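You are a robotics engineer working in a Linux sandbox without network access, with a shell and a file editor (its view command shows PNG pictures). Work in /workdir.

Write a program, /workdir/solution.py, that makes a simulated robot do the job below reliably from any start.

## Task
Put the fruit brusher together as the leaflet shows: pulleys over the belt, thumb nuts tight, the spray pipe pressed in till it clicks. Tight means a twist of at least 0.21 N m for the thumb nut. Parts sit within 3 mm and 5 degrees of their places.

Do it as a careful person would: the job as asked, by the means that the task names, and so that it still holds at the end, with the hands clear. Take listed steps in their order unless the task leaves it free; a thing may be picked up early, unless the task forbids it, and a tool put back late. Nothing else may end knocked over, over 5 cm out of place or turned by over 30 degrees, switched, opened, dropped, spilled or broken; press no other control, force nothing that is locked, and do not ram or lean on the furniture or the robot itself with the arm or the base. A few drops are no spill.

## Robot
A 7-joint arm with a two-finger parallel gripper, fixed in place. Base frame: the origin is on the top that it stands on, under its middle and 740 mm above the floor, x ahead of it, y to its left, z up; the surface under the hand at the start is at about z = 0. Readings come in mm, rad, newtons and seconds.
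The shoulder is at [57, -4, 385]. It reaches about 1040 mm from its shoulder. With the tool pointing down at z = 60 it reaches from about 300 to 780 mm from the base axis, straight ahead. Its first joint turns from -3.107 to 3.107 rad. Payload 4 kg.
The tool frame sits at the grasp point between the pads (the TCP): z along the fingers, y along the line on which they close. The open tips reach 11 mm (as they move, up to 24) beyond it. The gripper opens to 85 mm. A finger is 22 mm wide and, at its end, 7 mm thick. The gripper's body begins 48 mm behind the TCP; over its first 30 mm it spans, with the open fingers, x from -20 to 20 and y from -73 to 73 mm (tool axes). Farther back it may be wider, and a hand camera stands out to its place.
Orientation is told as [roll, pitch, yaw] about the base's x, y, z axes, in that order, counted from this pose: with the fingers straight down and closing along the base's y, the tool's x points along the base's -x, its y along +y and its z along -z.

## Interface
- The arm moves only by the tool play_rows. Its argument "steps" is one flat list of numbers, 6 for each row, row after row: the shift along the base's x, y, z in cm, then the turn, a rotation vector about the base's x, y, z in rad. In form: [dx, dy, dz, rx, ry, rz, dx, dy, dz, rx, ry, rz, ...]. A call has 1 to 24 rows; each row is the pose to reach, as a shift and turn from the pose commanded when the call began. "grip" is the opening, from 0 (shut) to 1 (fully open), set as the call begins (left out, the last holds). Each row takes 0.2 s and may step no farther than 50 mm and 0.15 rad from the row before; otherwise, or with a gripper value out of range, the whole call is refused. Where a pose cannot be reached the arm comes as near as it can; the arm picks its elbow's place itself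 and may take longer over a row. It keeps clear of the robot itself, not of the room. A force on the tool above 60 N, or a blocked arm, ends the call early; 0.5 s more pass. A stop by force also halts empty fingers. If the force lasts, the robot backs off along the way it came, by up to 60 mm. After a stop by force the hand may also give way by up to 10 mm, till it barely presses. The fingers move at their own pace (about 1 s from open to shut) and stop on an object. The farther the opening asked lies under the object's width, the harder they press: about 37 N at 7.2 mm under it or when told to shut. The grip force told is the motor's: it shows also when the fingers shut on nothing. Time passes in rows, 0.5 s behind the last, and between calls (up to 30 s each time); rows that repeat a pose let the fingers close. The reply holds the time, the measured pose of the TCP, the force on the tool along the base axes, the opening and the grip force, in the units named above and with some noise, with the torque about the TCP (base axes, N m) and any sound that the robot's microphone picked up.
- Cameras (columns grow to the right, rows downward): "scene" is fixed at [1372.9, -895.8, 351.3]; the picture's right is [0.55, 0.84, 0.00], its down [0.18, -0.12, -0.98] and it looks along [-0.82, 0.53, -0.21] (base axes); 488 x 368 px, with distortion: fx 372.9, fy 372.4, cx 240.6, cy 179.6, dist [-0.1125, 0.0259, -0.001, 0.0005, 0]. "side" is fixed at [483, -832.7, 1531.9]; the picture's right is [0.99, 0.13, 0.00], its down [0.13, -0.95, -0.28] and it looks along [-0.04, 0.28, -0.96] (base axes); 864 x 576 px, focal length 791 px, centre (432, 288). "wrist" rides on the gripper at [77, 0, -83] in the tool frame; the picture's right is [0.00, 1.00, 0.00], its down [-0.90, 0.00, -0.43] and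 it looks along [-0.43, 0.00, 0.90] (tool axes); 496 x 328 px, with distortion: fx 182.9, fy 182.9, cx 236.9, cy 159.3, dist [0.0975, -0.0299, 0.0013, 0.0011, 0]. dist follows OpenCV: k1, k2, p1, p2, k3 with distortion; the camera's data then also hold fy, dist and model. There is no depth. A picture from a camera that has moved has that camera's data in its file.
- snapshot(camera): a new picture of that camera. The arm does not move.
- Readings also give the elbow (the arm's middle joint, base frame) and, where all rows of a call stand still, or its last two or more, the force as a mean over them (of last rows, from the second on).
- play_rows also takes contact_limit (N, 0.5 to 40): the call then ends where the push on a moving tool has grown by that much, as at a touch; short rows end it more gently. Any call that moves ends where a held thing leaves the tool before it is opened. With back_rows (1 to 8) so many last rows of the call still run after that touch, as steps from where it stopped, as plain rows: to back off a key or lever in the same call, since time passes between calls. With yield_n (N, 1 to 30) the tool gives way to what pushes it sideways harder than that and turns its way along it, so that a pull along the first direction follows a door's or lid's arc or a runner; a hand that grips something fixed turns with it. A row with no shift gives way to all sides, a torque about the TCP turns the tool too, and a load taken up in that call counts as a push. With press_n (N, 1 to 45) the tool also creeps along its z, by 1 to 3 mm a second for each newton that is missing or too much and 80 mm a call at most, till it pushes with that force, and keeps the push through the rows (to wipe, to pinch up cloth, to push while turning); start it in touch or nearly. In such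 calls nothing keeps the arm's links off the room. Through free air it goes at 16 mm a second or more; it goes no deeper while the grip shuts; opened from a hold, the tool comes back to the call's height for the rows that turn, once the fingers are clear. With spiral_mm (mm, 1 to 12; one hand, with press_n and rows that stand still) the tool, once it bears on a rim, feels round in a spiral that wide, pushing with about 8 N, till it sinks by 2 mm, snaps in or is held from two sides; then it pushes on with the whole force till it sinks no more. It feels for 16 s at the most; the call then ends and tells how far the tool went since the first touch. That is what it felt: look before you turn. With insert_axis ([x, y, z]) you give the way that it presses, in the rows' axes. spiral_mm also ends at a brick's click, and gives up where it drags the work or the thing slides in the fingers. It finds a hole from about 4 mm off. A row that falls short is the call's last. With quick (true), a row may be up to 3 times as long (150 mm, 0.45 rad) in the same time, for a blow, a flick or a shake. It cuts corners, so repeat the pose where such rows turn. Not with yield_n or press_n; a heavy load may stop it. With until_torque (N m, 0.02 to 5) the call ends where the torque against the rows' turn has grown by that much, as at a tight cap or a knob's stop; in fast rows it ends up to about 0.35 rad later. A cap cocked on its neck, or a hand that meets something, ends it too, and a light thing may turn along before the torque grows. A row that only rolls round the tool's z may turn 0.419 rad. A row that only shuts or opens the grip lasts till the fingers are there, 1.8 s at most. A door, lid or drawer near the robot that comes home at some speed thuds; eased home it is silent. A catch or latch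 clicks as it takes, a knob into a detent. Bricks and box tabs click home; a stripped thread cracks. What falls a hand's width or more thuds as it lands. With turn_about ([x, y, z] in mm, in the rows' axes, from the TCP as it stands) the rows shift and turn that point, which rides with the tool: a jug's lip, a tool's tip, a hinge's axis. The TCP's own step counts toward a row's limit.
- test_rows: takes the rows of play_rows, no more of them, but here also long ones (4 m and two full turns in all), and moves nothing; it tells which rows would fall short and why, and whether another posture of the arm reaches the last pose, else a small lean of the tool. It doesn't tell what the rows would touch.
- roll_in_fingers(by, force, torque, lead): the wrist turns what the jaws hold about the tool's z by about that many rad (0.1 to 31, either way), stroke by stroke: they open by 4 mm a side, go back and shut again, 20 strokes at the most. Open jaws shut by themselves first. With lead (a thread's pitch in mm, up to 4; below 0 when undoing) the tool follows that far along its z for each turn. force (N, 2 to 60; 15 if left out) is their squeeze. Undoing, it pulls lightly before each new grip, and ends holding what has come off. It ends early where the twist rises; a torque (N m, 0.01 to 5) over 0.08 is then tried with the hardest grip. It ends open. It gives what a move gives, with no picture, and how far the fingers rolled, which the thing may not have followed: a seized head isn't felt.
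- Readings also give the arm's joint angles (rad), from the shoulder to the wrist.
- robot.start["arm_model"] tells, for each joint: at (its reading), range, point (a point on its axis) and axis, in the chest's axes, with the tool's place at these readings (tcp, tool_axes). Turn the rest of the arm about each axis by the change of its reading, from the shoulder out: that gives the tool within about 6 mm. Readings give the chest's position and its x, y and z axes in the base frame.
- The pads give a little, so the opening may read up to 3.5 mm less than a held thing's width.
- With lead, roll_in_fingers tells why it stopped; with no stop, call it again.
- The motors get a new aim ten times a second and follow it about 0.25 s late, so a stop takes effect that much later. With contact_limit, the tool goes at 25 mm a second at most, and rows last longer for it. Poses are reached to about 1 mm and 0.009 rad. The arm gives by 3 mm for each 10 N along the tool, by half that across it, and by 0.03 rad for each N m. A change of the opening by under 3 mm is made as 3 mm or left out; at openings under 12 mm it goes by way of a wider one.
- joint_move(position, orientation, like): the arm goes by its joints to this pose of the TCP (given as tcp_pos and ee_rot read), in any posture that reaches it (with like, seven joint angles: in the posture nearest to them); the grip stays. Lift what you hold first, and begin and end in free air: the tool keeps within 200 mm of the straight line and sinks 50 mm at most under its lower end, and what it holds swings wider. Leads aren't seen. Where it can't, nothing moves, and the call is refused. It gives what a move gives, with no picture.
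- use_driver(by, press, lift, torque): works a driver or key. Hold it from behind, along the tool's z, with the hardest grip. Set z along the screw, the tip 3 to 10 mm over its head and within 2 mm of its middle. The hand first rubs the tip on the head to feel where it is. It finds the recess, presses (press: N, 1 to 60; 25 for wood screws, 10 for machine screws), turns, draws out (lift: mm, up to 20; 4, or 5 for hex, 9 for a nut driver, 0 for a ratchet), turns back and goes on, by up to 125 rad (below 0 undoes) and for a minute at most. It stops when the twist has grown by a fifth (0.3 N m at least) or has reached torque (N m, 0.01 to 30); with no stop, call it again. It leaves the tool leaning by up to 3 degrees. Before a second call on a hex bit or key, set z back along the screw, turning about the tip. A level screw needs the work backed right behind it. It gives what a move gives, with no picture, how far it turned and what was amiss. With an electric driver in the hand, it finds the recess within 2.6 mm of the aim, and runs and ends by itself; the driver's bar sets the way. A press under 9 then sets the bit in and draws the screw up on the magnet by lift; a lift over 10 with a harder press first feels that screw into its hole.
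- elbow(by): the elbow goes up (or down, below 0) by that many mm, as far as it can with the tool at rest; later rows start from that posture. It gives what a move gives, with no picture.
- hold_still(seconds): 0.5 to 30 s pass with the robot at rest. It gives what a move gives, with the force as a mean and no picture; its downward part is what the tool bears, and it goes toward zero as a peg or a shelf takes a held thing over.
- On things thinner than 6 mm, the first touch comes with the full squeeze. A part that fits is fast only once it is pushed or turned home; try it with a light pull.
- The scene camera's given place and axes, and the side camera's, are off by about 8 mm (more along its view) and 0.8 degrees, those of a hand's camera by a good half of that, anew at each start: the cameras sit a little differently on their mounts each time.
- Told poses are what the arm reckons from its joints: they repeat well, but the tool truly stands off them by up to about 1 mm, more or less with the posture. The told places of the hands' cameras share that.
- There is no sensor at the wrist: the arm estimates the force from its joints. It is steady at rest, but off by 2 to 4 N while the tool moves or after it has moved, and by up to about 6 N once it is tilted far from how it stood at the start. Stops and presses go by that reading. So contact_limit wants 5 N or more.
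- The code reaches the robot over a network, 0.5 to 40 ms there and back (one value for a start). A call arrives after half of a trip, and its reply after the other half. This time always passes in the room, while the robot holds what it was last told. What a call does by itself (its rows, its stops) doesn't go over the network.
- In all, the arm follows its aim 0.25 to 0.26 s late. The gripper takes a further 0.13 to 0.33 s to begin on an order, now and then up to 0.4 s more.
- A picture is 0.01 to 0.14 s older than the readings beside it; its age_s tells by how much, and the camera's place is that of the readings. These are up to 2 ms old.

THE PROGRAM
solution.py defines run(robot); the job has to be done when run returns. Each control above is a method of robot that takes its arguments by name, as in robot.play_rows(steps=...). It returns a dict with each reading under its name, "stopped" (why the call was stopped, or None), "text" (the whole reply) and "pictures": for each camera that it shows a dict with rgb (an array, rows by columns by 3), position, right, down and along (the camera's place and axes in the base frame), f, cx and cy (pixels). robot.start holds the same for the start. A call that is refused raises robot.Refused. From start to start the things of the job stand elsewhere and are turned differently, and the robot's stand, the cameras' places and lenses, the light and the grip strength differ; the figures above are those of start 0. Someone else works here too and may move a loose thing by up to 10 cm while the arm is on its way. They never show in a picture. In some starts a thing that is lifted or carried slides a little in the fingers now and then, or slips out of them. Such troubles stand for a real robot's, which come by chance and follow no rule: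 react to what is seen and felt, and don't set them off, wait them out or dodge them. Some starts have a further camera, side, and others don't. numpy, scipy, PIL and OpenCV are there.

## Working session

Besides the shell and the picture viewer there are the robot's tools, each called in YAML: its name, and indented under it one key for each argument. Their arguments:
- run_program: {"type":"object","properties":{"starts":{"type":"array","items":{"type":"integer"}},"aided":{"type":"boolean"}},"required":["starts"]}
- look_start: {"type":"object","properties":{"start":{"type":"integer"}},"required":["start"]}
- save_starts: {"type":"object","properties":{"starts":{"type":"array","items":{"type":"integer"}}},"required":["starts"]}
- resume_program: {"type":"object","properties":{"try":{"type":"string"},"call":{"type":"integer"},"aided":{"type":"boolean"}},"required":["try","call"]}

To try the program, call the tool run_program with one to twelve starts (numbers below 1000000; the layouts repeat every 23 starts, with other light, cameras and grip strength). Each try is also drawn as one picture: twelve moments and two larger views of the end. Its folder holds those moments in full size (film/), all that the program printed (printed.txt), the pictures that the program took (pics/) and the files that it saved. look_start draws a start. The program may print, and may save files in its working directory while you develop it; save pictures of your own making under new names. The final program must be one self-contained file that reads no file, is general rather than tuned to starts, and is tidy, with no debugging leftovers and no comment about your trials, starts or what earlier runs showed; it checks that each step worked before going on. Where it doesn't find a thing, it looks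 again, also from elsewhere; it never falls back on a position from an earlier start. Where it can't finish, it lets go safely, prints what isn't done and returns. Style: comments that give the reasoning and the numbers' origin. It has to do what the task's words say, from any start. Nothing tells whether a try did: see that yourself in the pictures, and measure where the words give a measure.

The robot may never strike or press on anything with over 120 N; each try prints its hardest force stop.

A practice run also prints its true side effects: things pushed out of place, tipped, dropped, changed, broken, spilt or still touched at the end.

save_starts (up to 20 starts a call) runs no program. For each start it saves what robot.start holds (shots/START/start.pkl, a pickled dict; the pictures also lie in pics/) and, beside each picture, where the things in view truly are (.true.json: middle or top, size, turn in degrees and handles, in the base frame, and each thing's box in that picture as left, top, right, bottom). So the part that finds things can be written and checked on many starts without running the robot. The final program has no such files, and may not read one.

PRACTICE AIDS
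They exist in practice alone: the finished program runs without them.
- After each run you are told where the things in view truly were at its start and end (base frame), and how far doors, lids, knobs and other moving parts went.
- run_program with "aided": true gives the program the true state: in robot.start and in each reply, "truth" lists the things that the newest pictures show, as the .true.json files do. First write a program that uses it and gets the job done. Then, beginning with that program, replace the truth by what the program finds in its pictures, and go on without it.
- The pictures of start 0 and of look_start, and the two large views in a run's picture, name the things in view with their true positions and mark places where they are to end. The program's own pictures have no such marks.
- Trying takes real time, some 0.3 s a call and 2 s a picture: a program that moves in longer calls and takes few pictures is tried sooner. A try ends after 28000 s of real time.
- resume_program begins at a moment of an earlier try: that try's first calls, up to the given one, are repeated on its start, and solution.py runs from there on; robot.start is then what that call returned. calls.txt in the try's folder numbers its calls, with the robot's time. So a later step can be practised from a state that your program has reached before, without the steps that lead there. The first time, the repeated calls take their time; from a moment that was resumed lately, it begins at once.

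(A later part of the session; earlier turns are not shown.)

```bash
cd /workdir; cat src/a_geometry.py src/b_arm.py
```

```text
"""Put the fruit brusher together as its leaflet shows.

Everything is found with the hand camera: colour gives a rough place, and a fit of
the thing's edges gives its pose.  The frame is screwed down and its shape is known,
so it also serves to calibrate the camera's mount.  Each part is looked at again just
before it is gripped, measured in the fingers against the frame just before it goes
in, and looked at once more after it is let go.

Units are mm, rad, N and N m.  Poses are 4 x 4 matrices in the base frame.  The sizes
of the parts and of the hand were measured in close-up pictures.
"""
import contextlib
import functools
import itertools
import math

import cv2
import numpy as np
from scipy.spatial.transform import Rotation

X, Y, Z = np.eye(3)
DEG = math.pi / 180


class Setback(Exception):
    """An attempt failed in a way that a new look and a new attempt may mend."""


class Dropped(Setback):
    """The part has left the fingers."""


class NoWay(Setback):
    """No free path was found, and nothing has moved."""


class GiveUp(Exception):
    """The job cannot go on."""


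# ---------------------------------------------------------------------------- geometry

def unit(v):
    v = np.asarray(v, float)
    return v / np.linalg.norm(v, axis=-1, keepdims=True)


def wrap(angle, period=2 * math.pi):
    return (angle + period / 2) % period - period / 2


def rot(vector):
    return cv2.Rodrigues(np.asarray(vector, float))[0]


def rotvec(matrix):
    return Rotation.from_matrix(matrix[:3, :3]).as_rotvec()


def arc(a, b):
    """The least turn that takes the direction a to the direction b."""
    axis = np.cross(a, b)
    sine = np.linalg.norm(axis)
    return rot(axis * math.atan2(sine, a @ b) / max(sine, 1e-9))


def pose(position=(0, 0, 0), axes=np.eye(3)):
    result = np.eye(4)
    result[:3, :3], result[:3, 3] = axes, position
    return result


def shift(x, y, z):
    return pose((x, y, z))


def turn(axis, angle):
    return pose(axes=rot(axis * angle))


def upright(x, y, z, yaw):
    return pose((x, y, z), rot(Z * yaw))


def inverse(a):
    return pose(-a[:3, 3] @ a[:3, :3], a[:3, :3].T)


def apply(a, points):
    return np.asarray(points, float) @ a[:3, :3].T + a[:3, 3]


def orthonormal(axes):
    u, _, v = np.linalg.svd(axes)
    return u @ v


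def yaw_of(a):
    return math.atan2(a[1, 0], a[0, 0])


def apart(a, b):
    """Distance and angle between two poses."""
    cosine = (np.sum(a[:3, :3] * b[:3, :3]) - 1) / 2
    return np.linalg.norm(a[:3, 3] - b[:3, 3]), math.acos(np.clip(cosine, -1, 1))


def within(a, b, distance, angle):
    return all(np.less(apart(a, b), (distance, angle)))


def straight(a, b, step=45.0, step_angle=0.14):
    """Poses on the straight way from a (left out) to b."""
    distance, angle = apart(a, b)
    count = max(1, math.ceil(max(distance / step, angle / step_angle)))
    way, twist = b[:3, 3] - a[:3, 3], rotvec(b @ inverse(a))
    return [pose(a[:3, 3] + way * t, rot(twist * t) @ a[:3, :3])
            for t in np.arange(1, count + 1) / count]


def box(xs, ys, zs):
    """A solid as (pose, half sizes, is it round): a box between these bounds."""
    bounds = np.array([xs, ys, zs], float)
    return pose(bounds.mean(1)), np.ptp(bounds, axis=1) / 2, False


def rod(a, b, radius):
    """A solid cylinder from a to b."""
    a, b = np.array(a, float), np.array(b, float)
    along = unit(b - a)
    across = unit(np.cross(along, X if abs(along[0]) < 0.9 else Y))
    axes = np.column_stack([across, np.cross(along, across), along])
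    return pose((a + b) / 2, axes), np.array([radius, radius, np.linalg.norm(b - a) / 2]), True


def moved(a, solids):
    return [(a @ place, half, is_round) for place, half, is_round in solids]


def skin(solids, step):
    """Points on the surfaces of the solids, at most about `step` apart."""
    result = []
    for place, half, is_round in solids:
        ticks = [np.linspace(-h, h, math.ceil(2 * h / step) + 1) for h in half]
        points = np.array(list(itertools.product(*ticks)))
        points = points[(np.abs(points) > half - 1e-6).any(1)]
        if is_round:
            radius = np.hypot(points[:, 0], points[:, 1])
            points[:, :2] *= np.minimum(1, half[0] / np.maximum(radius, 1e-6))[:, None]
        result.append(apply(place, points))
    return np.concatenate(result)


class Solids:
    """Many boxes and cylinders, for tests of clearance and of what hides what."""

    def __init__(self, solids):
        self.centre = np.array([s[0][:3, 3] for s in solids])
        self.axes = np.array([s[0][:3, :3] for s in solids])
        self.half = np.array([s[1] for s in solids])
        self.round = np.array([s[2] for s in solids])
        self.extent = np.einsum("mij,mj->mi", np.abs(self.axes), self.half)

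    def near(self, low, high):
        return np.flatnonzero(((self.centre + self.extent > low)
                               & (self.centre - self.extent < high)).all(1))

    def clearance(self, points, most=25.0):
        """Least distance of the points from the solids: below 0 inside, `most` at most."""
        least = most
        for i in self.near(points.min(0) - most, points.max(0) + most):
            out = np.abs((points - self.centre[i]) @ self.axes[i])
            if self.round[i]:
                out[:, 0] = np.hypot(out[:, 0], out[:, 1])
                out[:, 1] = 0
            out -= self.half[i]
            worst = np.maximum(np.maximum(out[:, 0], out[:, 1]), out[:, 2])
            if worst.min() < 0:
                least = min(least, worst.min())
            elif worst.min() < least:
                least = min(least, np.linalg.norm(np.maximum(out[worst < least], 0), axis=1).min())
        return least

    def hide(self, points, eye, shrink=0.4):
        """Which points the solids hide from the eye.  Shrunk, they spare their own edges."""
        hidden = np.zeros(len(points), bool)
        if len(points) == 0:
            return hidden
        for i in self.near(np.minimum(points.min(0), eye), np.maximum(points.max(0), eye)):
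            origin = (eye - self.centre[i]) @ self.axes[i]
            ray = (points - eye) @ self.axes[i] + 1e-9
            half = self.half[i] - shrink
            a, b = (-half - origin) / ray, (half - origin) / ray
            enter, leave = np.minimum(a, b), np.maximum(a, b)
            if self.round[i]:
                square = (ray[:, :2] ** 2).sum(1)
                middle = -(ray[:, :2] @ origin[:2]) / square
                spread = middle ** 2 - (origin[:2] @ origin[:2] - half[0] ** 2) / square
                spread = np.sqrt(np.maximum(spread, 0))
                enter[:, :2], leave[:, :2] = (middle - spread)[:, None], (middle + spread)[:, None]
            enter, leave = enter.max(1), leave.min(1)
            hidden |= (leave > np.maximum(enter, 0)) & (enter < 1)
        return hidden


# --------------------------------------------------------------------------- the robot

DOWN = np.diag([-1.0, 1.0, -1.0])  # the tool's axes when roll, pitch and yaw are 0
OPEN = 85.0                        # the widest opening
SHOULDER = np.array([60.0, 0.0, 385.0])
WRIST = 309.5                      # from the TCP back to the middle of the wrist
ARM_SPAN = 730.0                   # upper arm 421 plus forearm 314, short of dead straight
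EASY_POSTURE = np.array([0.0, 0.5, 0.0, 1.4, 0.0, 1.2, 0.0])  # elbow up, wrist unwound

# The robot's own stand: foot, plate, the arm's column, and a pole with its flange.
STAND = [rod((0, 0, 0), (0, 0, 68), 110), box((-91, 122), (-132, 217), (67, 103)),
         rod((60, 0, 100), (60, 0, 430), 48), rod((-50, 167, 100), (-50, 167, 1300), 28),
         rod((-50, 167, 100), (-50, 167, 118), 46)]


def finger_tip(opening):
    """How far the tips reach beyond the TCP: they swing on links 57.5 long."""
    return math.sqrt(57.5 ** 2 - (opening / 2 - 5.7) ** 2) - 33.0


def finger_solids(opening):
    """Both fingers in the tool's frame: pad, its backing, and the widening knuckle."""
    tip, inner = finger_tip(opening), opening / 2
    layers = [(11, 0, 7, 0, 37), (8, 7, 11, 6, 37), (14, 0, 22, 37, 47), (19.5, 0, 31, 47, 60)]
    return [box((-x, x), (side * (inner + near), side * (inner + far)), (tip - low, tip - high))
            for x, near, far, low, high in layers for side in (-1, 1)]


def body_solids(opening):
    """The rest of the hand: links, palm, barrel, camera, its counterpart, wrist module."""
    outer = min(opening / 2 + 40, 73)
    links = [box((-20, 20), (side * opening / 2, side * outer), (finger_tip(opening) - 60, -56))
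             for side in (-1, 1)]
    return links + [box((-20, 20), (-40, 40), (-48, -56)), box((-20, 20), (-69, 69), (-56, -93)),
                    rod((0, 0, -93), (0, 0, -250), 40), box((66, 99), (-15, 15), (-118, -79)),
                    box((-58, -36), (-22, 22), (-121, -82)), box((30, 78), (-48, 48), (-170, -137))]


@functools.lru_cache(maxsize=None)
def hand_points(opening):
    """Points on the hand, close enough on the fingers that no pin fits between them."""
    return np.concatenate([skin(finger_solids(opening), 6), skin(body_solids(opening), 11)])


def polar(tool):
    """A tool pose as bearing, radius and height about the first joint, twist and lean.

    The twist is 0 with the camera on the outer side, where the last joint is near 0.
    """
    x, y, z = tool[:3, 3] - SHOULDER * [1, 1, 0]
    bearing = math.atan2(y, x)
    axes = rot(Z * -bearing) @ tool[:3, :3]
    lean = np.cross(-Z, axes[:, 2])
    sine = np.linalg.norm(lean)
    lean *= math.atan2(sine, -axes[2, 2]) / max(sine, 1e-9)
    return np.array([bearing, math.hypot(x, y), z, yaw_of(rot(-lean) @ axes), lean[0], lean[1]])


def from_polar(values):
    bearing, radius, z, twist, lean_x, lean_y = values
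    axes = rot(Z * bearing) @ rot([lean_x, lean_y, 0]) @ rot(Z * (twist + math.pi)) @ DOWN
    return pose((SHOULDER[0] + radius * math.cos(bearing), radius * math.sin(bearing), z), axes)


def wrist_span(tool):
    return np.linalg.norm(tool[:3, 3] - WRIST * tool[:3, 2] - SHOULDER)


class Kinematics:
    """Foresees the joint angles along a path, and with them where the arm's links go."""

    def __init__(self, start):
        model = start["arm_model"]
        chest = pose(start["chest position"], np.array(start["chest axes"]).T)
        self.at = np.array(model["at"])
        self.low, self.high = np.array(model["range"]).T + [[0.06], [-0.06]]
        self.points = apply(chest, model["point"])
        self.axes = unit(model["axis"]) @ chest[:3, :3].T
        self.tool = chest @ pose(model["tcp"], orthonormal(np.array(model["tool_axes"]).T))

    def forward(self, joints):
        """The tool's pose, and each joint's point and axis."""
        matrix, offset = np.eye(3), np.zeros(3)
        points, axes = np.empty((7, 3)), np.empty((7, 3))
        for i, change in enumerate(joints - self.at):
            points[i], axes[i] = matrix @ self.points[i] + offset, matrix @ self.axes[i]
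            matrix = matrix @ rot(self.axes[i] * change)
            offset = points[i] - matrix @ self.points[i]
        return pose(offset, matrix) @ self.tool, points, axes

    def solve(self, joints, goal):
        """The joints at a nearby pose, moved as little as may be, as the arm does; or None."""
        for _ in range(10):
            tool, points, axes = self.forward(joints)
            error = np.r_[(goal[:3, 3] - tool[:3, 3]) / 1000,
                          cv2.Rodrigues(goal[:3, :3] @ tool[:3, :3].T)[0].ravel()]
            if np.abs(error).max() < 0.001:
                return joints
            jacobian = np.r_[np.cross(axes, tool[:3, 3] - points).T / 1000, axes.T]
            for _ in range(2):  # the second time without the joints that would pass their ends
                step = jacobian.T @ np.linalg.solve(jacobian @ jacobian.T + 1e-5 * np.eye(6), error)
                stuck = (((joints <= self.low) & (step < 0)) | ((joints >= self.high) & (step > 0)))
                if not stuck.any():
                    break
                jacobian[:, stuck] = 0
            step *= min(1, 0.3 / max(np.abs(step).max(), 1e-9))
            joints = np.clip(joints + step, self.low, self.high)
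        return None

    def link_points(self, joints):
        """Middles of balls (radius LINK_RADIUS) that cover the upper arm, forearm and wrist."""
        _, points, _ = self.forward(joints)
        shoulder, elbow, wrist, flange = points[[1, 3, 5, 6]]
        return np.r_[np.linspace(shoulder, elbow, 12)[4:], np.linspace(elbow, wrist, 9),
                     np.linspace(wrist, flange, 6)[:2]]


LINK_RADIUS = 50.0


class Arm:
    """Moves the robot and keeps count of its commanded pose, which the rows start from."""

    def __init__(self, robot):
        self.robot = robot
        self.kinematics = Kinematics(robot.start)
        self.heard = ""
        self.read(robot.start)
        self.aim = self.tool

    def read(self, reply):
        self.reply = reply
        axes = Rotation.from_euler("xyz", reply["ee_rot"]).as_matrix() @ DOWN
        self.tool = pose(reply["tcp_pos"], axes)
        self.joints = np.array(reply["joint angles"], float)
        self.width = reply["grip_width"]
        self.heard += "".join(line for line in reply["text"].splitlines() if "heard" in line)

    def play(self, path, **options):
        """Run the poses as rows.  Gives why the call stopped, or None."""
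        for first in range(0, len(path), 24):
            rows = path[first:first + 24]
            steps = [np.r_[(row[:3, 3] - self.aim[:3, 3]) / 10, rotvec(row @ inverse(self.aim))]
                     for row in rows]
            self.read(self.robot.play_rows(steps=np.ravel(steps).tolist(), **options))
            why = self.reply["stopped"]
            if not why and "out of reach" in self.reply["text"]:
                why = "out of reach"
            if why:
                self.aim = self.tool
                if "left the tool" in why:
                    raise Dropped(why)
                return why
            self.aim = rows[-1]
        return None

    def follow(self, path):
        """Go along a path through free air and come to rest at its end."""
        why = self.play(path + path[-1:])
        if why:
            raise Setback(why)
        # In free air the tool rests within 1 mm of its aim, so more is an error of count.
        if not within(self.tool, self.aim, 1.5, 0.015):
            self.aim = self.tool

    def go(self, goal, step=45.0):
        self.follow(straight(self.aim, goal, step))

    def feel(self, path, force):
        """Go slowly along a path; True if a touch of that force ended it early."""
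        why = self.play(path + path[-1:], contact_limit=force)
        if why and "force on the tool" not in why:
            raise Setback(why)
        return bool(why)

    def press(self, force, **options):
        """Push straight down with this force; the aim is then where the tool has got to."""
        self.play([self.aim] * 4, press_n=force, insert_axis=[0, 0, -1], **options)
        self.aim = self.tool

    def grip(self, opening):
        self.play([self.aim], grip=opening / OPEN)

    def roll(self, angle, **options):
        """Turn what is between the fingers, stroke by stroke.  True if its twist stopped that."""
        self.read(self.robot.roll_in_fingers(by=angle, **options))
        self.aim = self.tool
        return "twist" in (self.reply["stopped"] or "")

    def ease_posture(self):
        """Bring the elbow up and the joints away from their ends, with the tool high and free."""
        like = EASY_POSTURE + np.eye(7)[0] * polar(self.aim)[0]
        like[6] = self.twist()
        angles = Rotation.from_matrix(self.aim[:3, :3] @ DOWN).as_euler("xyz")
        try:
            self.read(self.robot.joint_move(position=self.aim[:3, 3].tolist(),
                                            orientation=angles.tolist(), like=like.tolist()))
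        except self.robot.Refused as refusal:
            raise Setback(str(refusal))
        self.aim = self.tool

    def twist(self):
        return unwound_twist(self.aim, self.joints)


def unwound_twist(tool, joints):
    """The polar twist, counted on past half a turn on the side where the last joint is."""
    return joints[6] + wrap(polar(tool)[3] - joints[6])


def swing(start, joints, goal, rise, bulge):
    """A path round the first joint from start to goal, `rise` higher and `bulge` farther out."""
    a, b = polar(start), polar(goal)
    a[3] = unwound_twist(start, joints)
    t = np.linspace(0, 1, 81)
    values = a + t[:, None] * (b - a)
    if rise:
        # Up, over at one height, and down.
        values[:, 1] += bulge
        values[:, 2] = max(a[2], b[2]) + rise
    dense = [from_polar(v) for v in values]
    if rise:
        dense = straight(start, dense[0], 9) + dense + straight(dense[-1], goal, 9)
    path, last = [], start
    for here, then in zip(dense, dense[1:] + [None]):
        if then is None or not within(last, then, 47, 0.145):
            path.append(here)
            last = here
    return path
```

```bash
cd /workdir; cat src/c_camera.py src/d_shapes.py
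```

```text
# -------------------------------------------------------------------------- the camera

CAMERA = np.array([77.0, 0.0, -83.0])  # its place in the tool's frame
# The middle of the part of the picture that the fingers leave free, as a ray in tool axes.
SIGHT = np.array([-math.sin(12 * DEG), 0.0, math.cos(12 * DEG)])


class View:
    """One picture of the hand camera.  `mount` corrects the camera's told pose."""

    def __init__(self, picture, tool, opening, mount):
        self.rgb = np.asarray(picture["rgb"], np.float32)
        axes = np.column_stack([picture["right"], picture["down"], picture["along"]])
        self.told = pose(picture["position"], orthonormal(axes))
        self.focal = np.array([picture["f"], picture.get("fy", picture["f"])])
        self.middle = np.array([picture["cx"], picture["cy"]])
        self.distortion = np.array(picture.get("dist", np.zeros(5)), float)
        self.tool, self.mount = tool, mount
        # What the hand and the border leave free, with 3 pixels to spare.
        mask = self.covered(moved(tool, finger_solids(opening) + body_solids(opening)[:4]))
        mask[[0, -1]] = mask[:, [0, -1]] = 1
        self.free = cv2.dilate(mask, np.ones((7, 7), np.uint8)) == 0

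    @property
    def camera(self):
        return self.told @ self.mount

    @property
    def eye(self):
        return self.camera[:3, 3]

    def pixels(self, local):
        """Where points in the camera's own axes show (OpenCV's model of the lens)."""
        depth = np.maximum(local[..., 2], 1e-3)
        x, y = local[..., 0] / depth, local[..., 1] / depth
        k1, k2, p1, p2, k3 = self.distortion
        square = np.minimum(x * x + y * y, 3.0)  # the model folds back beyond the corners
        gain = 1 + square * (k1 + square * (k2 + square * k3))
        return np.stack([x * gain + 2 * p1 * x * y + p2 * (square + 2 * x * x),
                         y * gain + p1 * (square + 2 * y * y) + 2 * p2 * x * y],
                        -1) * self.focal + self.middle

    def project(self, points):
        return self.pixels(apply(inverse(self.camera), points))

    def covered(self, solids):
        """A mask of the pixels that these solids cover."""
        mask = np.zeros(self.rgb.shape[:2], np.uint8)
        for solid in solids:
            local = apply(inverse(self.camera), skin([solid], 12))
            local = local[local[:, 2] > 0.45 * np.hypot(local[:, 0], local[:, 1])]
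            outline = cv2.convexHull(self.pixels(local).astype(np.float32))
            if outline is not None:
                cv2.fillConvexPoly(mask, outline.round().astype(np.int32), 1)
        return mask

    def lookup(self, image, pixels):
        """Nearest values of a picture-sized array; what lies outside gets the border's."""
        column = np.clip(pixels[..., 0] + 0.5, 0, image.shape[1] - 1).astype(int)
        row = np.clip(pixels[..., 1] + 0.5, 0, image.shape[0] - 1).astype(int)
        return image[row, column]

    def sees(self, points):
        return self.lookup(self.free, self.project(points))

    def gradients(self):
        """Products of the colour gradients (xx, xy, yy), which tell an edge's direction."""
        smooth = cv2.GaussianBlur(self.rgb, (0, 0), 0.7)
        gx, gy = (cv2.Sobel(smooth, cv2.CV_32F, *order, scale=1 / 8) for order in ((1, 0), (0, 1)))
        return np.stack([(gx * gx).sum(2), (gx * gy).sum(2), (gy * gy).sum(2)], -1)

    def edges(self, shape, place, others=None):
        """The shape's visible edge points: places, pixels and normals in the picture."""
        eye = apply(inverse(place), self.eye)
        samples = shape.edges(eye)
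        points = apply(place, samples[:, :3])
        keep = self.sees(points)
        keep[keep] = ~shape.opaque.hide(samples[keep, :3], eye)
        if others is not None:
            keep[keep] = ~others.hide(points[keep], self.eye)
        points, tangents = points[keep], samples[keep, 3:] @ place[:3, :3].T
        # An edge that points at the camera has no direction in the picture.
        keep = np.abs((unit(points - self.eye) * tangents).sum(1)) < 0.95
        points, tangents = points[keep], tangents[keep]
        pixels = self.project(points)
        normals = unit(self.project(points + 0.3 * tangents) - pixels)[:, ::-1] * [1, -1]
        return points, pixels, normals

    def find_edges(self, pixels, normals, reach):
        """How far along each normal the nearest clear edge lies, and how strong it is."""
        steps = np.arange(-reach - 1, reach + 1.01, 0.5)
        line = pixels[:, None] + steps[None, :, None] * normals[:, None]
        sideways = (normals[:, ::-1] * [1, -1])[:, None]
        profile = sum(cv2.remap(self.rgb, (line + k * sideways).astype(np.float32), None,
                                cv2.INTER_CUBIC) for k in (-1, 0, 1)) / 3
        slope = np.linalg.norm(profile[:, 2:] - profile[:, :-2], axis=2)
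        steps, inner = steps[2:-2], slope[:, 1:-1]
        merit = inner * (inner >= slope[:, :-2]) * (inner >= slope[:, 2:])
        merit *= np.exp(-(steps / reach) ** 2)
        best, rows = merit.argmax(1), np.arange(len(pixels))
        a, b, c = (slope[rows, best + k] for k in range(3))
        offset = steps[best] + 0.25 * (a - c) / np.minimum(a + c - 2 * b, -1e-6)
        return offset, b * (merit.max(1) > 0)


EDGE = 9.0  # grey levels per pixel: above the camera's grain and the wood's figure


class Match:
    """A shape's edges in one view, held against the picture."""

    def __init__(self, view, shape, place, others, reach):
        self.points, pixels, normals = view.edges(shape, place, others)
        self.count = len(pixels)
        offset, strength = (view.find_edges(pixels, normals, reach) if self.count
                            else (np.zeros(0), np.zeros(0)))
        clear = strength > EDGE
        self.points, pixels, normals = self.points[clear], pixels[clear], normals[clear]
        self.offset = offset[clear]
        self.hits = int((np.abs(self.offset) < 0.8).sum())
        self.merit = np.exp(-0.5 * (self.offset / 0.6) ** 2).sum()  # hits, counted smoothly
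        self.slope = np.stack([((view.project(self.points + 0.1 * axis) - pixels) * normals).sum(1)
                               for axis in (X, Y, Z)], 1) / 0.1

    def jacobian(self, frame):
        """Pixels along the normals per shift along and turn about the axes of `frame`."""
        moment = np.cross(self.points - frame[:3, 3], self.slope)
        return np.c_[self.slope @ frame[:3, :3], moment @ frame[:3, :3]]


def robust_step(jacobian, offset, sigma, so_far, reach):
    """Least squares that discounts stray edges, with a prior of `sigma` on the whole change.

    An edge counts as good to half a pixel, since neighbours on one line err alike.
    """
    step, prior = np.zeros(len(sigma)), 0.25 / np.square(sigma)
    for _ in range(6):
        weight = 1 / (1 + ((offset - jacobian @ step) / (reach / 5)) ** 2)
        step = np.linalg.solve(jacobian.T @ (jacobian * weight[:, None]) + np.diag(prior),
                               jacobian.T @ (weight * offset) - prior * so_far)
    return step


def nudge(change):
    return pose(change[:3], rot(change[3:6]))


def fit(views, shape, place, sigma, others=None, reaches=(3, 2, 1.5), about=None):
    """Move a shape till its edges lie on those in the views.

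    `sigma` tells how far it may shift along and turn about the axes of `about` (its own
    if left out).  Gives the pose and the share of the edge points that found an edge.
    """
    about = place if about is None else about
    local, change = inverse(about) @ place, np.zeros(6)
    for reach in reaches:
        matches = [Match(view, shape, place, others, reach) for view in views]
        jacobian = np.concatenate([m.jacobian(about) for m in matches])
        offset = np.concatenate([m.offset for m in matches])
        step = robust_step(jacobian, offset, sigma, change, reach)
        change += step
        about = about @ nudge(step)
        place = about @ local
    return place, agreement(views, shape, place, others)


def agreement(views, shape, place, others=None):
    """The share of visible edge points that lie on an edge; low, too, if few are visible."""
    matches = [Match(view, shape, place, others, 1.5) for view in views]
    return sum(m.hits for m in matches) / max(sum(m.count for m in matches), 25)


def search(views, shape, places, span, others=None, plane=(X, Y)):
    """The best of these poses by edge strength, each tried at shifts of up to `span` in a plane."""
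    pixel = min(np.linalg.norm(v.eye - places[0][:3, 3]) / v.focal[0] for v in views)
    ticks = np.linspace(-span, span, 2 * math.ceil(span / (1.3 * pixel)) + 1)
    shifts = np.array(list(itertools.product(ticks, ticks)))
    best, best_place = -1.0, places[0]
    for place in places:
        total, count = np.zeros(len(shifts)), 0
        for view in views:
            points, pixels, normals = view.edges(shape, place, others)
            slopes = np.array([view.project(points + axis) - pixels for axis in plane])
            xx, xy, yy = np.moveaxis(view.lookup(
                view.gradients, pixels + np.einsum("sa,anp->snp", shifts, slopes)), -1, 0)
            nx, ny = normals.T
            across = np.maximum(xx * nx * nx + 2 * xy * nx * ny + yy * ny * ny, 0)
            strength = np.sqrt(across) - 0.5 * np.sqrt(np.maximum(xx + yy - across, 0))
            total += (strength / (np.abs(strength) + 1.5 * EDGE)).sum(1)
            count += len(points)
        total /= max(count, 25)
        if total.max() > best:
            best, best_place = total.max(), pose(shifts[total.argmax()] @ plane) @ place
    return best_place


def calibrate(views, shape, place):
    """Fit a fixed shape's pose and the camera's mount together.  Changes the mount in place.

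    The mount is told to about 5 mm and 0.5 degrees.  Each view may also be off by the 0.4 mm
    that the arm's own reckoning differs with its posture.
    """
    sigma = np.r_[10, 10, 0.25, 0.002, 0.002, 0.1, [5] * 3, [0.01] * 3, [0.4] * 3 * len(views)]
    change, mount = np.zeros(len(sigma)), views[0].mount
    # Each view starts from its own best shift, lest it take one face of a wall for the other.
    change[12:] = np.ravel([search([view], shape, [place], 18)[:3, 3] - place[:3, 3]
                            for view in views])
    for reach in (4, 4, 3, 3, 2, 1.5, 1.5):
        rows, offsets = [], []
        for i, view in enumerate(views):
            match = Match(view, shape, pose(change[12:].reshape(-1, 3)[i]) @ place, None, reach)
            own = np.zeros((len(match.offset), len(views), 3))
            own[:, i] = match.slope
            rows.append(np.c_[match.jacobian(place), -match.jacobian(view.camera),
                              own.reshape(len(own), 3 * len(views))])
            offsets.append(match.offset)
        step = robust_step(np.concatenate(rows), np.concatenate(offsets), sigma, change, reach)
        change += step
        place = place @ nudge(step)
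        mount[:] = mount @ nudge(step[6:])
    return place


# ---------------------------------------------------------------------------- the parts

def line(a, b, count):
    """Edge samples (place and direction) on a straight edge."""
    a, b = np.array(a, float), np.array(b, float)
    t = (np.arange(count)[:, None] + 1) / (count + 1)
    return np.c_[a + t * (b - a), np.tile(unit(b - a), (count, 1))]


def ring(centre, radius, count, first=X, second=Y):
    angle = np.arange(count)[:, None] * 2 * math.pi / count
    return np.c_[centre + radius * (np.cos(angle) * first + np.sin(angle) * second),
                 np.cos(angle) * second - np.sin(angle) * first]


def flanks(a, b, radius, count, eye):
    """Edge samples on the two lines along which the eye sees a cylinder's outline."""
    a, b = np.array(a, float), np.array(b, float)
    along = unit(b - a)
    toward = eye - a - along * ((eye - a) @ along)
    cosine = min(radius / max(np.linalg.norm(toward), 1e-6), 1.0)
    toward = unit(toward + 1e-9)
    sideways = np.cross(along, toward) * math.sqrt(1 - cosine ** 2)
    offsets = [radius * (cosine * toward + side * sideways) for side in (-1, 1)]
    return np.concatenate([line(a + offset, b + offset, count) for offset in offsets])


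def mirrored(edges, signs=((1, 1, 1), (-1, 1, 1), (1, -1, 1), (-1, -1, 1))):
    """The edges of one quarter, repeated in the other three."""
    return [edge * np.tile(sign, 2) for edge in edges for sign in signs]


class Shape:
    """What a thing looks like and what room it takes, in its own frame.

    For a loose part, `patch` is the length and width of the spot of colour that it makes from
    above, and `rests` are the poses it can lie in, the usual one first, with that spot's
    middle over the origin.  `middle` is the point of the part that makes the spot.
    `fine` edges are too small to count from more than 210 away.
    """

    def __init__(self, name, solids, sharp, cylinders=(), fine=(), room=None, colour="pale",
                 patch=None, middle=(0, 0, 0), rests=()):
        self.name, self.colour, self.cylinders, self.fine = name, colour, cylinders, fine
        self.solids = solids
        self.opaque = Solids(solids)
        self.room = solids if room is None else room  # a plainer hull, for clearance
        self.sharp = np.concatenate(sharp)
        self.patch, self.middle = patch, np.array(middle, float)
        self.rests = [pose(Z * height, rot(np.multiply(tilt, DEG))) @ pose(-self.middle)
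                      for height, tilt in rests]

    def points(self):
        return skin(self.room, 7)

    def size(self):
        return np.linalg.norm(self.points - self.middle, axis=1).max()

    def core(self):
        """Points well inside the part, where nothing else can be."""
        return self.middle + 0.8 * (self.points - self.middle)

    def edges(self, eye):
        near = [edge for edge in self.fine if np.linalg.norm(edge[0, :3] - eye) < 210]
        return np.concatenate([self.sharp] + near + [flanks(*c, eye) for c in self.cylinders])


# The frame's origin is on the table between its two studs; y points to the belt, and the
# sockets for the pipe are at -x.
NOTCHES = (-87.0, -29.0, 29.0, 87.0)
PLATE_TOP, WALL_Y, WALL_TOP, NOTCH_FLOOR = 6.4, 85.0, 75.0, 45.0
STUD_TOP, SOCKET_X, SOCKET_TOP = 105.3, -134.0, 79.5
BELT = box((-110, 110), (102, 117), (0, 50.5))


def frame_shape():
    solids, sharp, cylinders = [box((-149, 124), (-102, 121), (0, 6.4)), BELT], [], []
    ends = [-122] + [x + side * 10.5 for x in NOTCHES for side in (-1, 1)] + [122]
    for y in (-WALL_Y, WALL_Y):
        faces = (y - 5, y + 5)
        solids.append(box((-122, 122), faces, (0, NOTCH_FLOOR)))
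        for a, b in zip(ends[::2], ends[1::2]):  # the five teeth, with 1.9 mm chamfers
            solids.append(box((a, b), faces, (NOTCH_FLOOR - 1, WALL_TOP)))
            for face in faces:
                sharp.append(line((a + 2, face, WALL_TOP), (b - 2, face, WALL_TOP), 6))
                sharp += [line((x, face, NOTCH_FLOOR), (x, face, WALL_TOP - 3), 4) for x in (a, b)]
            for x in (a + 1.9 * (a > -122), b - 1.9 * (b < 122)):
                sharp.append(line((x, faces[0], WALL_TOP), (x, faces[1], WALL_TOP), 2))
        for x in NOTCHES:
            for side in (-1, 1):
                sharp.append(line((x - 10.5, y + 5 * side, NOTCH_FLOOR),
                                  (x + 10.5, y + 5 * side, NOTCH_FLOOR), 4))
        for face in faces:
            sharp.append(line((-122, face, 6.4), (122, face, 6.4), 16))
            sharp.append(line((122, face, 6.4), (122, face, NOTCH_FLOOR), 5))
        socket = (SOCKET_X, y, 10), (SOCKET_X, y, SOCKET_TOP)
        solids += [rod(*socket, 11), rod((0, y, WALL_TOP), (0, y, STUD_TOP), 4)]
        solids += [rod((x, y, WALL_TOP), (x, y, 86.3), 3) for x in (-58, 58)]
        sharp += [ring(socket[1], 11, 16), ring(socket[1], 8.3, 12), ring((0, y, STUD_TOP), 3, 8)]
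        sharp += [ring((x, math.copysign(60, y), 7.4), 4.2, 6) for x in (-135.2, 110)]  # screws
        cylinders += [(*socket, 11, 6), ((0, y, 92), (0, y, STUD_TOP - 2), 4, 4)]
    for (x0, x1), (y0, y1), z, count in (((-149.2, 124.2), (-102.1, 121.2), 6.4, 18),
                                         ((-110, 110), (102, 117), 50.5, 3)):
        sharp += [line((x0, y, z), (x1, y, z), 20) for y in (y0, y1)]
        sharp += [line((x, y0, z), (x, y1, z), count) for x in (x0, x1)]
    return Shape("frame", solids, sharp, cylinders, colour="green")


def block_shape():
    """28 x 19 x 30 from its foot: grooves for the wall in its ends, a slot for the axle on top."""
    solids = [box((-10, 10), (-9.5, 9.5), (0, 16))]
    for sx in (-1, 1):
        solids.append(box((4.5 * sx, 10 * sx), (-9.5, 9.5), (0, 30)))
        solids += [box((9 * sx, 14 * sx), (5.5 * sy, 9.5 * sy), (0, 30)) for sy in (-1, 1)]
    quarter = [line((14, 9.5, 0), (14, 9.5, 30), 7), line((14, 5.5, 0), (14, 5.5, 30), 5),
               line((4.5, 9.5, 16), (4.5, 9.5, 29), 4), line((0, 9.5, 16), (4.5, 9.5, 16), 1),
               line((5.9, 0, 30), (5.9, 9.5, 30), 3), line((5, 9.5, 30), (14, 9.5, 30), 4),
               line((0, 9.5, 0), (14, 9.5, 0), 4)]
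    for z in (0, 30):
        quarter += [line((14, 5.5, z), (14, 9.5, z), 1), line((10, 5.5, z), (14, 5.5, z), 1),
                    line((10, 0, z), (10, 5.5, z), 2)]
    return Shape("bearing block", solids, mirrored(quarter),
                 room=[box((-14, 14), (-9.5, 9.5), (0, 30))], patch=(22, 22), middle=(0, 0, 15),
                 rests=[(15, 0 * X), (9.5, 90 * X), (14, 90 * Y)])


# The rack's share of one roller: a floor, and two rails with notches for the axle.
RACK_AXLE = 32.6
RACK = [box((-50, 50), (-94, 94), (-RACK_AXLE, -26))]
RACK += [box((-50, 50), (side * 76, side * 94), (-RACK_AXLE, 6)) for side in (-1, 1)]


def roller_shape(name, colour):
    """From the middle of its body, with y along the axle toward the pulley."""
    parts = [(-67.3, 67.3, 26), (-73.7, 73.7, 8), (-95.7, 102, 4), (102, 116, 13)]
    solids = [rod(Y * a, Y * b, radius) for a, b, radius in parts]
    sharp = [ring(Y * y, radius, count, X, Z) for y, radius, count in
             ((-67.3, 25, 28), (67.3, 25, 28), (-95.7, 4, 8), (102, 13, 16), (116, 13, 16))]
    cylinders = [(Y * -65, Y * 65, 26, 20), (Y * -96, Y * -75, 4, 6), (Y * 75, Y * 102, 4, 6),
                 (Y * 102, Y * 116, 13, 4)]
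    # The black hubs and the axle's tip tell the place along the axle, as no ring of a brush does.
    fine = [ring(Y * y, radius, 20, X, Z) for y, radius in
            ((-95.7, 4), (-73.7, 4), (73.7, 4), (-67.4, 12.3), (67.4, 12.3))]
    return Shape(name, solids, sharp, cylinders, fine, colour=colour, patch=(135, 50),
                 rests=[(RACK_AXLE, -90 * Z), (26, -90 * Z)])


def bar_shape():
    """220 x 20 x 16 from its foot, with holes for the stud and the two pins."""
    quarter = [line((110, 10, 0), (110, 10, 16), 2)]
    sharp = []
    for z in (0, 16):
        quarter += [line((0, 10, z), (110, 10, z), 14), line((110, 0, z), (110, 10, z), 3)]
        sharp += [ring((x, 0, z), radius, 10) for x, radius in ((-58, 3.9), (0, 4.7), (58, 3.9))]
    return Shape("clamp bar", [box((-110, 110), (-10, 10), (0, 16))], sharp + mirrored(quarter),
                 patch=(220, 20), middle=(0, 0, 8), rests=[(8, 0 * X), (10, 90 * X)])


def nut_shape():
    """An eight-sided knob, 29.7 across its flats (these face x and y), on a round collar."""
    corners = [16.1 * rot(Z * (k + 0.5) * 45 * DEG) @ X for k in range(9)]
    sharp = [ring((0, 0, 23), 3.9, 10), ring((0, 0, 0), 3.9, 10), ring((0, 0, 0), 8, 14)]
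    for a, b in zip(corners, corners[1:]):
        sharp += [line(a + z * Z, b + z * Z, 4) for z in (9, 23)] + [line(a + 9 * Z, a + 23 * Z, 2)]
    collar = (0, 0, 0), (0, 0, 9.5), 8
    slabs = [moved(turn(Z, k * 45 * DEG), [box((-14.85, 14.85), (-6.15, 6.15), (9, 23))])[0]
             for k in range(4)]
    # On its side it lies on a flat of the knob, or tipped onto the collar's rim.
    rests = [(15, 0 * X), (8, 180 * X), (14.85, 90 * X), (15.45, 53 * X)]
    return Shape("thumb nut", slabs + [rod(*collar)], sharp, [(*collar, 3)],
                 room=[rod((0, 0, 9), (0, 0, 23), 15.5), rod(*collar)], colour="red",
                 patch=(26, 26), middle=(0, 0, 15), rests=rests)


PIPE_LEG = 96.0      # from the crossbar's axis down to the legs' ends
PIPE_STORED = 100.0  # the crossbar's height while the legs are in the stand
PIPE_STAND = [box((-23, 23), (-108, 108), (-PIPE_STORED, 23 - PIPE_STORED))]


def pipe_shape():
    """From the middle of its crossbar, which runs along y; legs and nozzles point down."""
    cylinders, solids = [((0, -66, 0), (0, 66, 0), 6, 24)], [rod((0, -85, 0), (0, 85, 0), 6)]
    for side in (-1, 1):
        leg = (0, side * WALL_Y, -18), (0, side * WALL_Y, -PIPE_LEG + 14)
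        cylinders.append((*leg, 6, 12))
        solids.append(rod((0, side * WALL_Y, -6), (0, side * WALL_Y, -PIPE_LEG), 6))
        for angle in np.arange(1, 5) * 18 * DEG:  # the bend, of radius 16.5
            at = np.array([0, side * (68.5 + 16.5 * math.cos(angle)), 16.5 * (math.sin(angle) - 1)])
            along = np.array([0, -side * math.sin(angle), math.cos(angle)])
            cylinders.append((at - along, at + along, 6, 1))
    nozzles = [((0, y, -7), (0, y, -16)) for y in (-45, 0, 45)]
    cylinders += [(*nozzle, 3.7, 2) for nozzle in nozzles]
    hiding = [rod((0, -70, 0), (0, 70, 0), 6)]
    hiding += [rod((0, y, -16), (0, y, -PIPE_LEG), 6) for y in (-WALL_Y, WALL_Y)]
    ends = [ring((0, y, 1 - PIPE_LEG), 5.8, 24) for y in (-WALL_Y, WALL_Y)]
    return Shape("spray pipe", hiding, [ring(end, 3, 4) for _, end in nozzles], cylinders, ends,
                 room=solids + [rod(*nozzle, 4) for nozzle in nozzles], patch=(160, 10),
                 rests=[(PIPE_STORED, 90 * Z), (6, 120 * unit([-1, 1, 1]))])  # stored; lying flat


LEAN = 60 * DEG


def on_leaflet(u, v):
    """A point of the leaflet's face, u to the right of its lower edge's middle and v up it."""
    return np.array([u, v * math.cos(LEAN), 4.7 + v * math.sin(LEAN)])


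def leaflet_shape():
    """A board of 420 x 300 that leans back on a prop.  It faces -y."""
    corners = [on_leaflet(u, v) for u, v in ((-210, 0), (210, 0), (210, 300), (-210, 300))]
    sharp = [line(a, b, 30) for a, b in zip(corners, corners[1:] + corners[:1])]
    board = moved(shift(0, 0, 4.7) @ turn(X, LEAN), [box((-210, 210), (0, 300), (-6, 0))])
    return Shape("leaflet", board, sharp, room=board + [box((-150, 150), (90, 230), (0, 140))])


FRAME, BLOCK, BAR, NUT = frame_shape(), block_shape(), bar_shape(), nut_shape()
BRUSH, SPONGE = roller_shape("brush roller", "blue"), roller_shape("sponge roller", "yellow")
PIPE, LEAFLET = pipe_shape(), leaflet_shape()


class Handling:
    """How a part is gripped and put in.

    jaws: axes of the part along which the fingers may close, with its width there.  A round
        part has no such axis: the fingers close across its length.
    other_jaws: the same for grips that will not do to put it in.
    sink: the fingers aim this far under its top (at a round part's axis), and reach on by one
        of `bites`.
    length, offsets: the part's long axis, and how far along it that point may lie.
    rolls, pitches, skews (degrees): the hand may lean toward a finger (on round parts), lean
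        along the jaws, and stand askew.
    twins: turns of the part that make no difference.
    ups: axes of the part that may point up when it lies on the table.
    entry: the way from the first possible touch down to the seat.
    drop: the height over the seat at which it is let go.
    steepest: the most that the hand should lean when it puts the part in.
    eye: how far off the part's middle the camera should be, along x and y, to see it well.
    holder: what the part is stored in, in the part's frame.
    """

    def __init__(self, jaws, sink, bites, twins, entry, other_jaws=(), ups=(), length=Y,
                 offsets=(0,), rolls=(0,), pitches=(0, 13, 26, 39, 50, 58, 64, 70), skews=(0,),
                 drop=0.0, steepest=180, eye=(0, 0), holder=()):
        self.jaws, self.other_jaws, self.ups = jaws, list(other_jaws), ups
        self.sink, self.bites, self.length, self.offsets = sink, bites, length, offsets
        self.rolls, self.pitches, self.skews = (
            sorted({sign * angle * DEG for angle in angles for sign in (1, -1)})
            for angles in (rolls, pitches, skews))
        self.twins, self.entry, self.drop = twins, entry, drop
        self.steepest, self.eye, self.holder = steepest * DEG, np.array(eye), list(holder)

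    def levelled(self, axes):
        """The nearest way for a part with these axes to lie on the table."""
        if not self.ups:
            length = axes @ self.length
            return arc(length, unit(length * [1, 1, 0])) @ axes
        return arc(axes @ max(self.ups, key=lambda up: (axes @ up)[2]), Z) @ axes


def turns(axis, count):
    return [turn(axis, k * 2 * math.pi / count) for k in range(count)]


FLATS = [twin[:3, 0] for twin in turns(Z, 8)]
ROLLING = Handling([(None, 52)], 26, (8, 4), turns(Y, 72), 14, offsets=(0, 25, -25),
                   rolls=range(0, 61, 10), pitches=(0, 15, 30), holder=RACK)
HANDLING = {
    BLOCK: Handling([(Y, 19)], 9, (9, 4, -1), turns(Z, 2), 30, other_jaws=[(X, 28), (Z, 30)],
                    ups=(Z, -Z, X, -X, Y, -Y), skews=(0, 12, 24, 36), steepest=27),
    BRUSH: ROLLING,
    SPONGE: ROLLING,
    # The rollers' ends leave room only for a shallow grip, so the bar falls the last 3 mm.
    BAR: Handling([(Y, 20)], 4, (4, 2), turns(Z, 2), 30.3, other_jaws=[(Z, 16)], ups=(Z, -Z, Y, -Y),
                  length=X, offsets=(0, 30, -30, 60, -60), skews=(0, 12), drop=3, steepest=14),
    # The nut slides over the stud's tip and meets the thread 7 mm above the bar.
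    NUT: Handling([(flat, 29.7) for flat in FLATS[:4]], 7, (7, 3), turns(Z, 8), 14.3,
                  other_jaws=[(Z, 23)], ups=[Z, -Z] + FLATS, skews=(0, 12), drop=7, steepest=1),
    # The fingers go between two nozzles.  From straight above, the crossbar would hide the legs.
    PIPE: Handling([(None, 12)], 6, (7.5, 3.5), turns(Z, 2), PIPE_LEG - 74, ups=(X, -X),
                   offsets=(23, -23), rolls=range(0, 61, 10), pitches=(0, 15, 30, 45),
                   eye=(35, 120), holder=PIPE_STAND),
}
COUNTS = {BRUSH: 2, SPONGE: 2, PIPE: 1, BAR: 2, NUT: 2, BLOCK: 8}  # large ones first
AXLES = [shift(x, 0, NOTCH_FLOOR + 20) for x in NOTCHES]  # with the pulleys over the belt
SEATS = {
    BLOCK: [shift(x, y, NOTCH_FLOOR) for y in (WALL_Y, -WALL_Y) for x in NOTCHES],
    BRUSH: AXLES,
    SPONGE: AXLES,
    BAR: [shift(0, y, WALL_TOP) for y in (WALL_Y, -WALL_Y)],
    NUT: [shift(0, y, WALL_TOP + 16) for y in (WALL_Y, -WALL_Y)],
    PIPE: [shift(SOCKET_X, 0, SOCKET_TOP + 74)],
}


class Thing:
    """One of the parts, and where it was last seen."""

    def __init__(self, shape, place, perched=False):
        self.shape, self.place, self.handling = shape, place, HANDLING[shape]
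        self.fitted = False
        self.perched = perched  # whether it has fallen onto other things
        self.moves = 0  # how often it has been set down on the table

    @property
    def middle(self):
        return apply(self.place, self.shape.middle)

    @property
    def stored(self):
        """Whether it lies as it does in its holder."""
        return (bool(self.handling.holder) and not self.perched
                and abs(self.place[2, 3] - self.shape.rests[0][2, 3]) < 3)

    def twin(self, place):
        """Of the poses that look like this one, the one nearest to the part's own."""
        return min((place @ twin for twin in self.handling.twins),
                   key=lambda twin: apart(twin, self.place)[1])

    def is_at(self, place, distance, angle):
        return within(self.twin(place), self.place, distance, angle)
```

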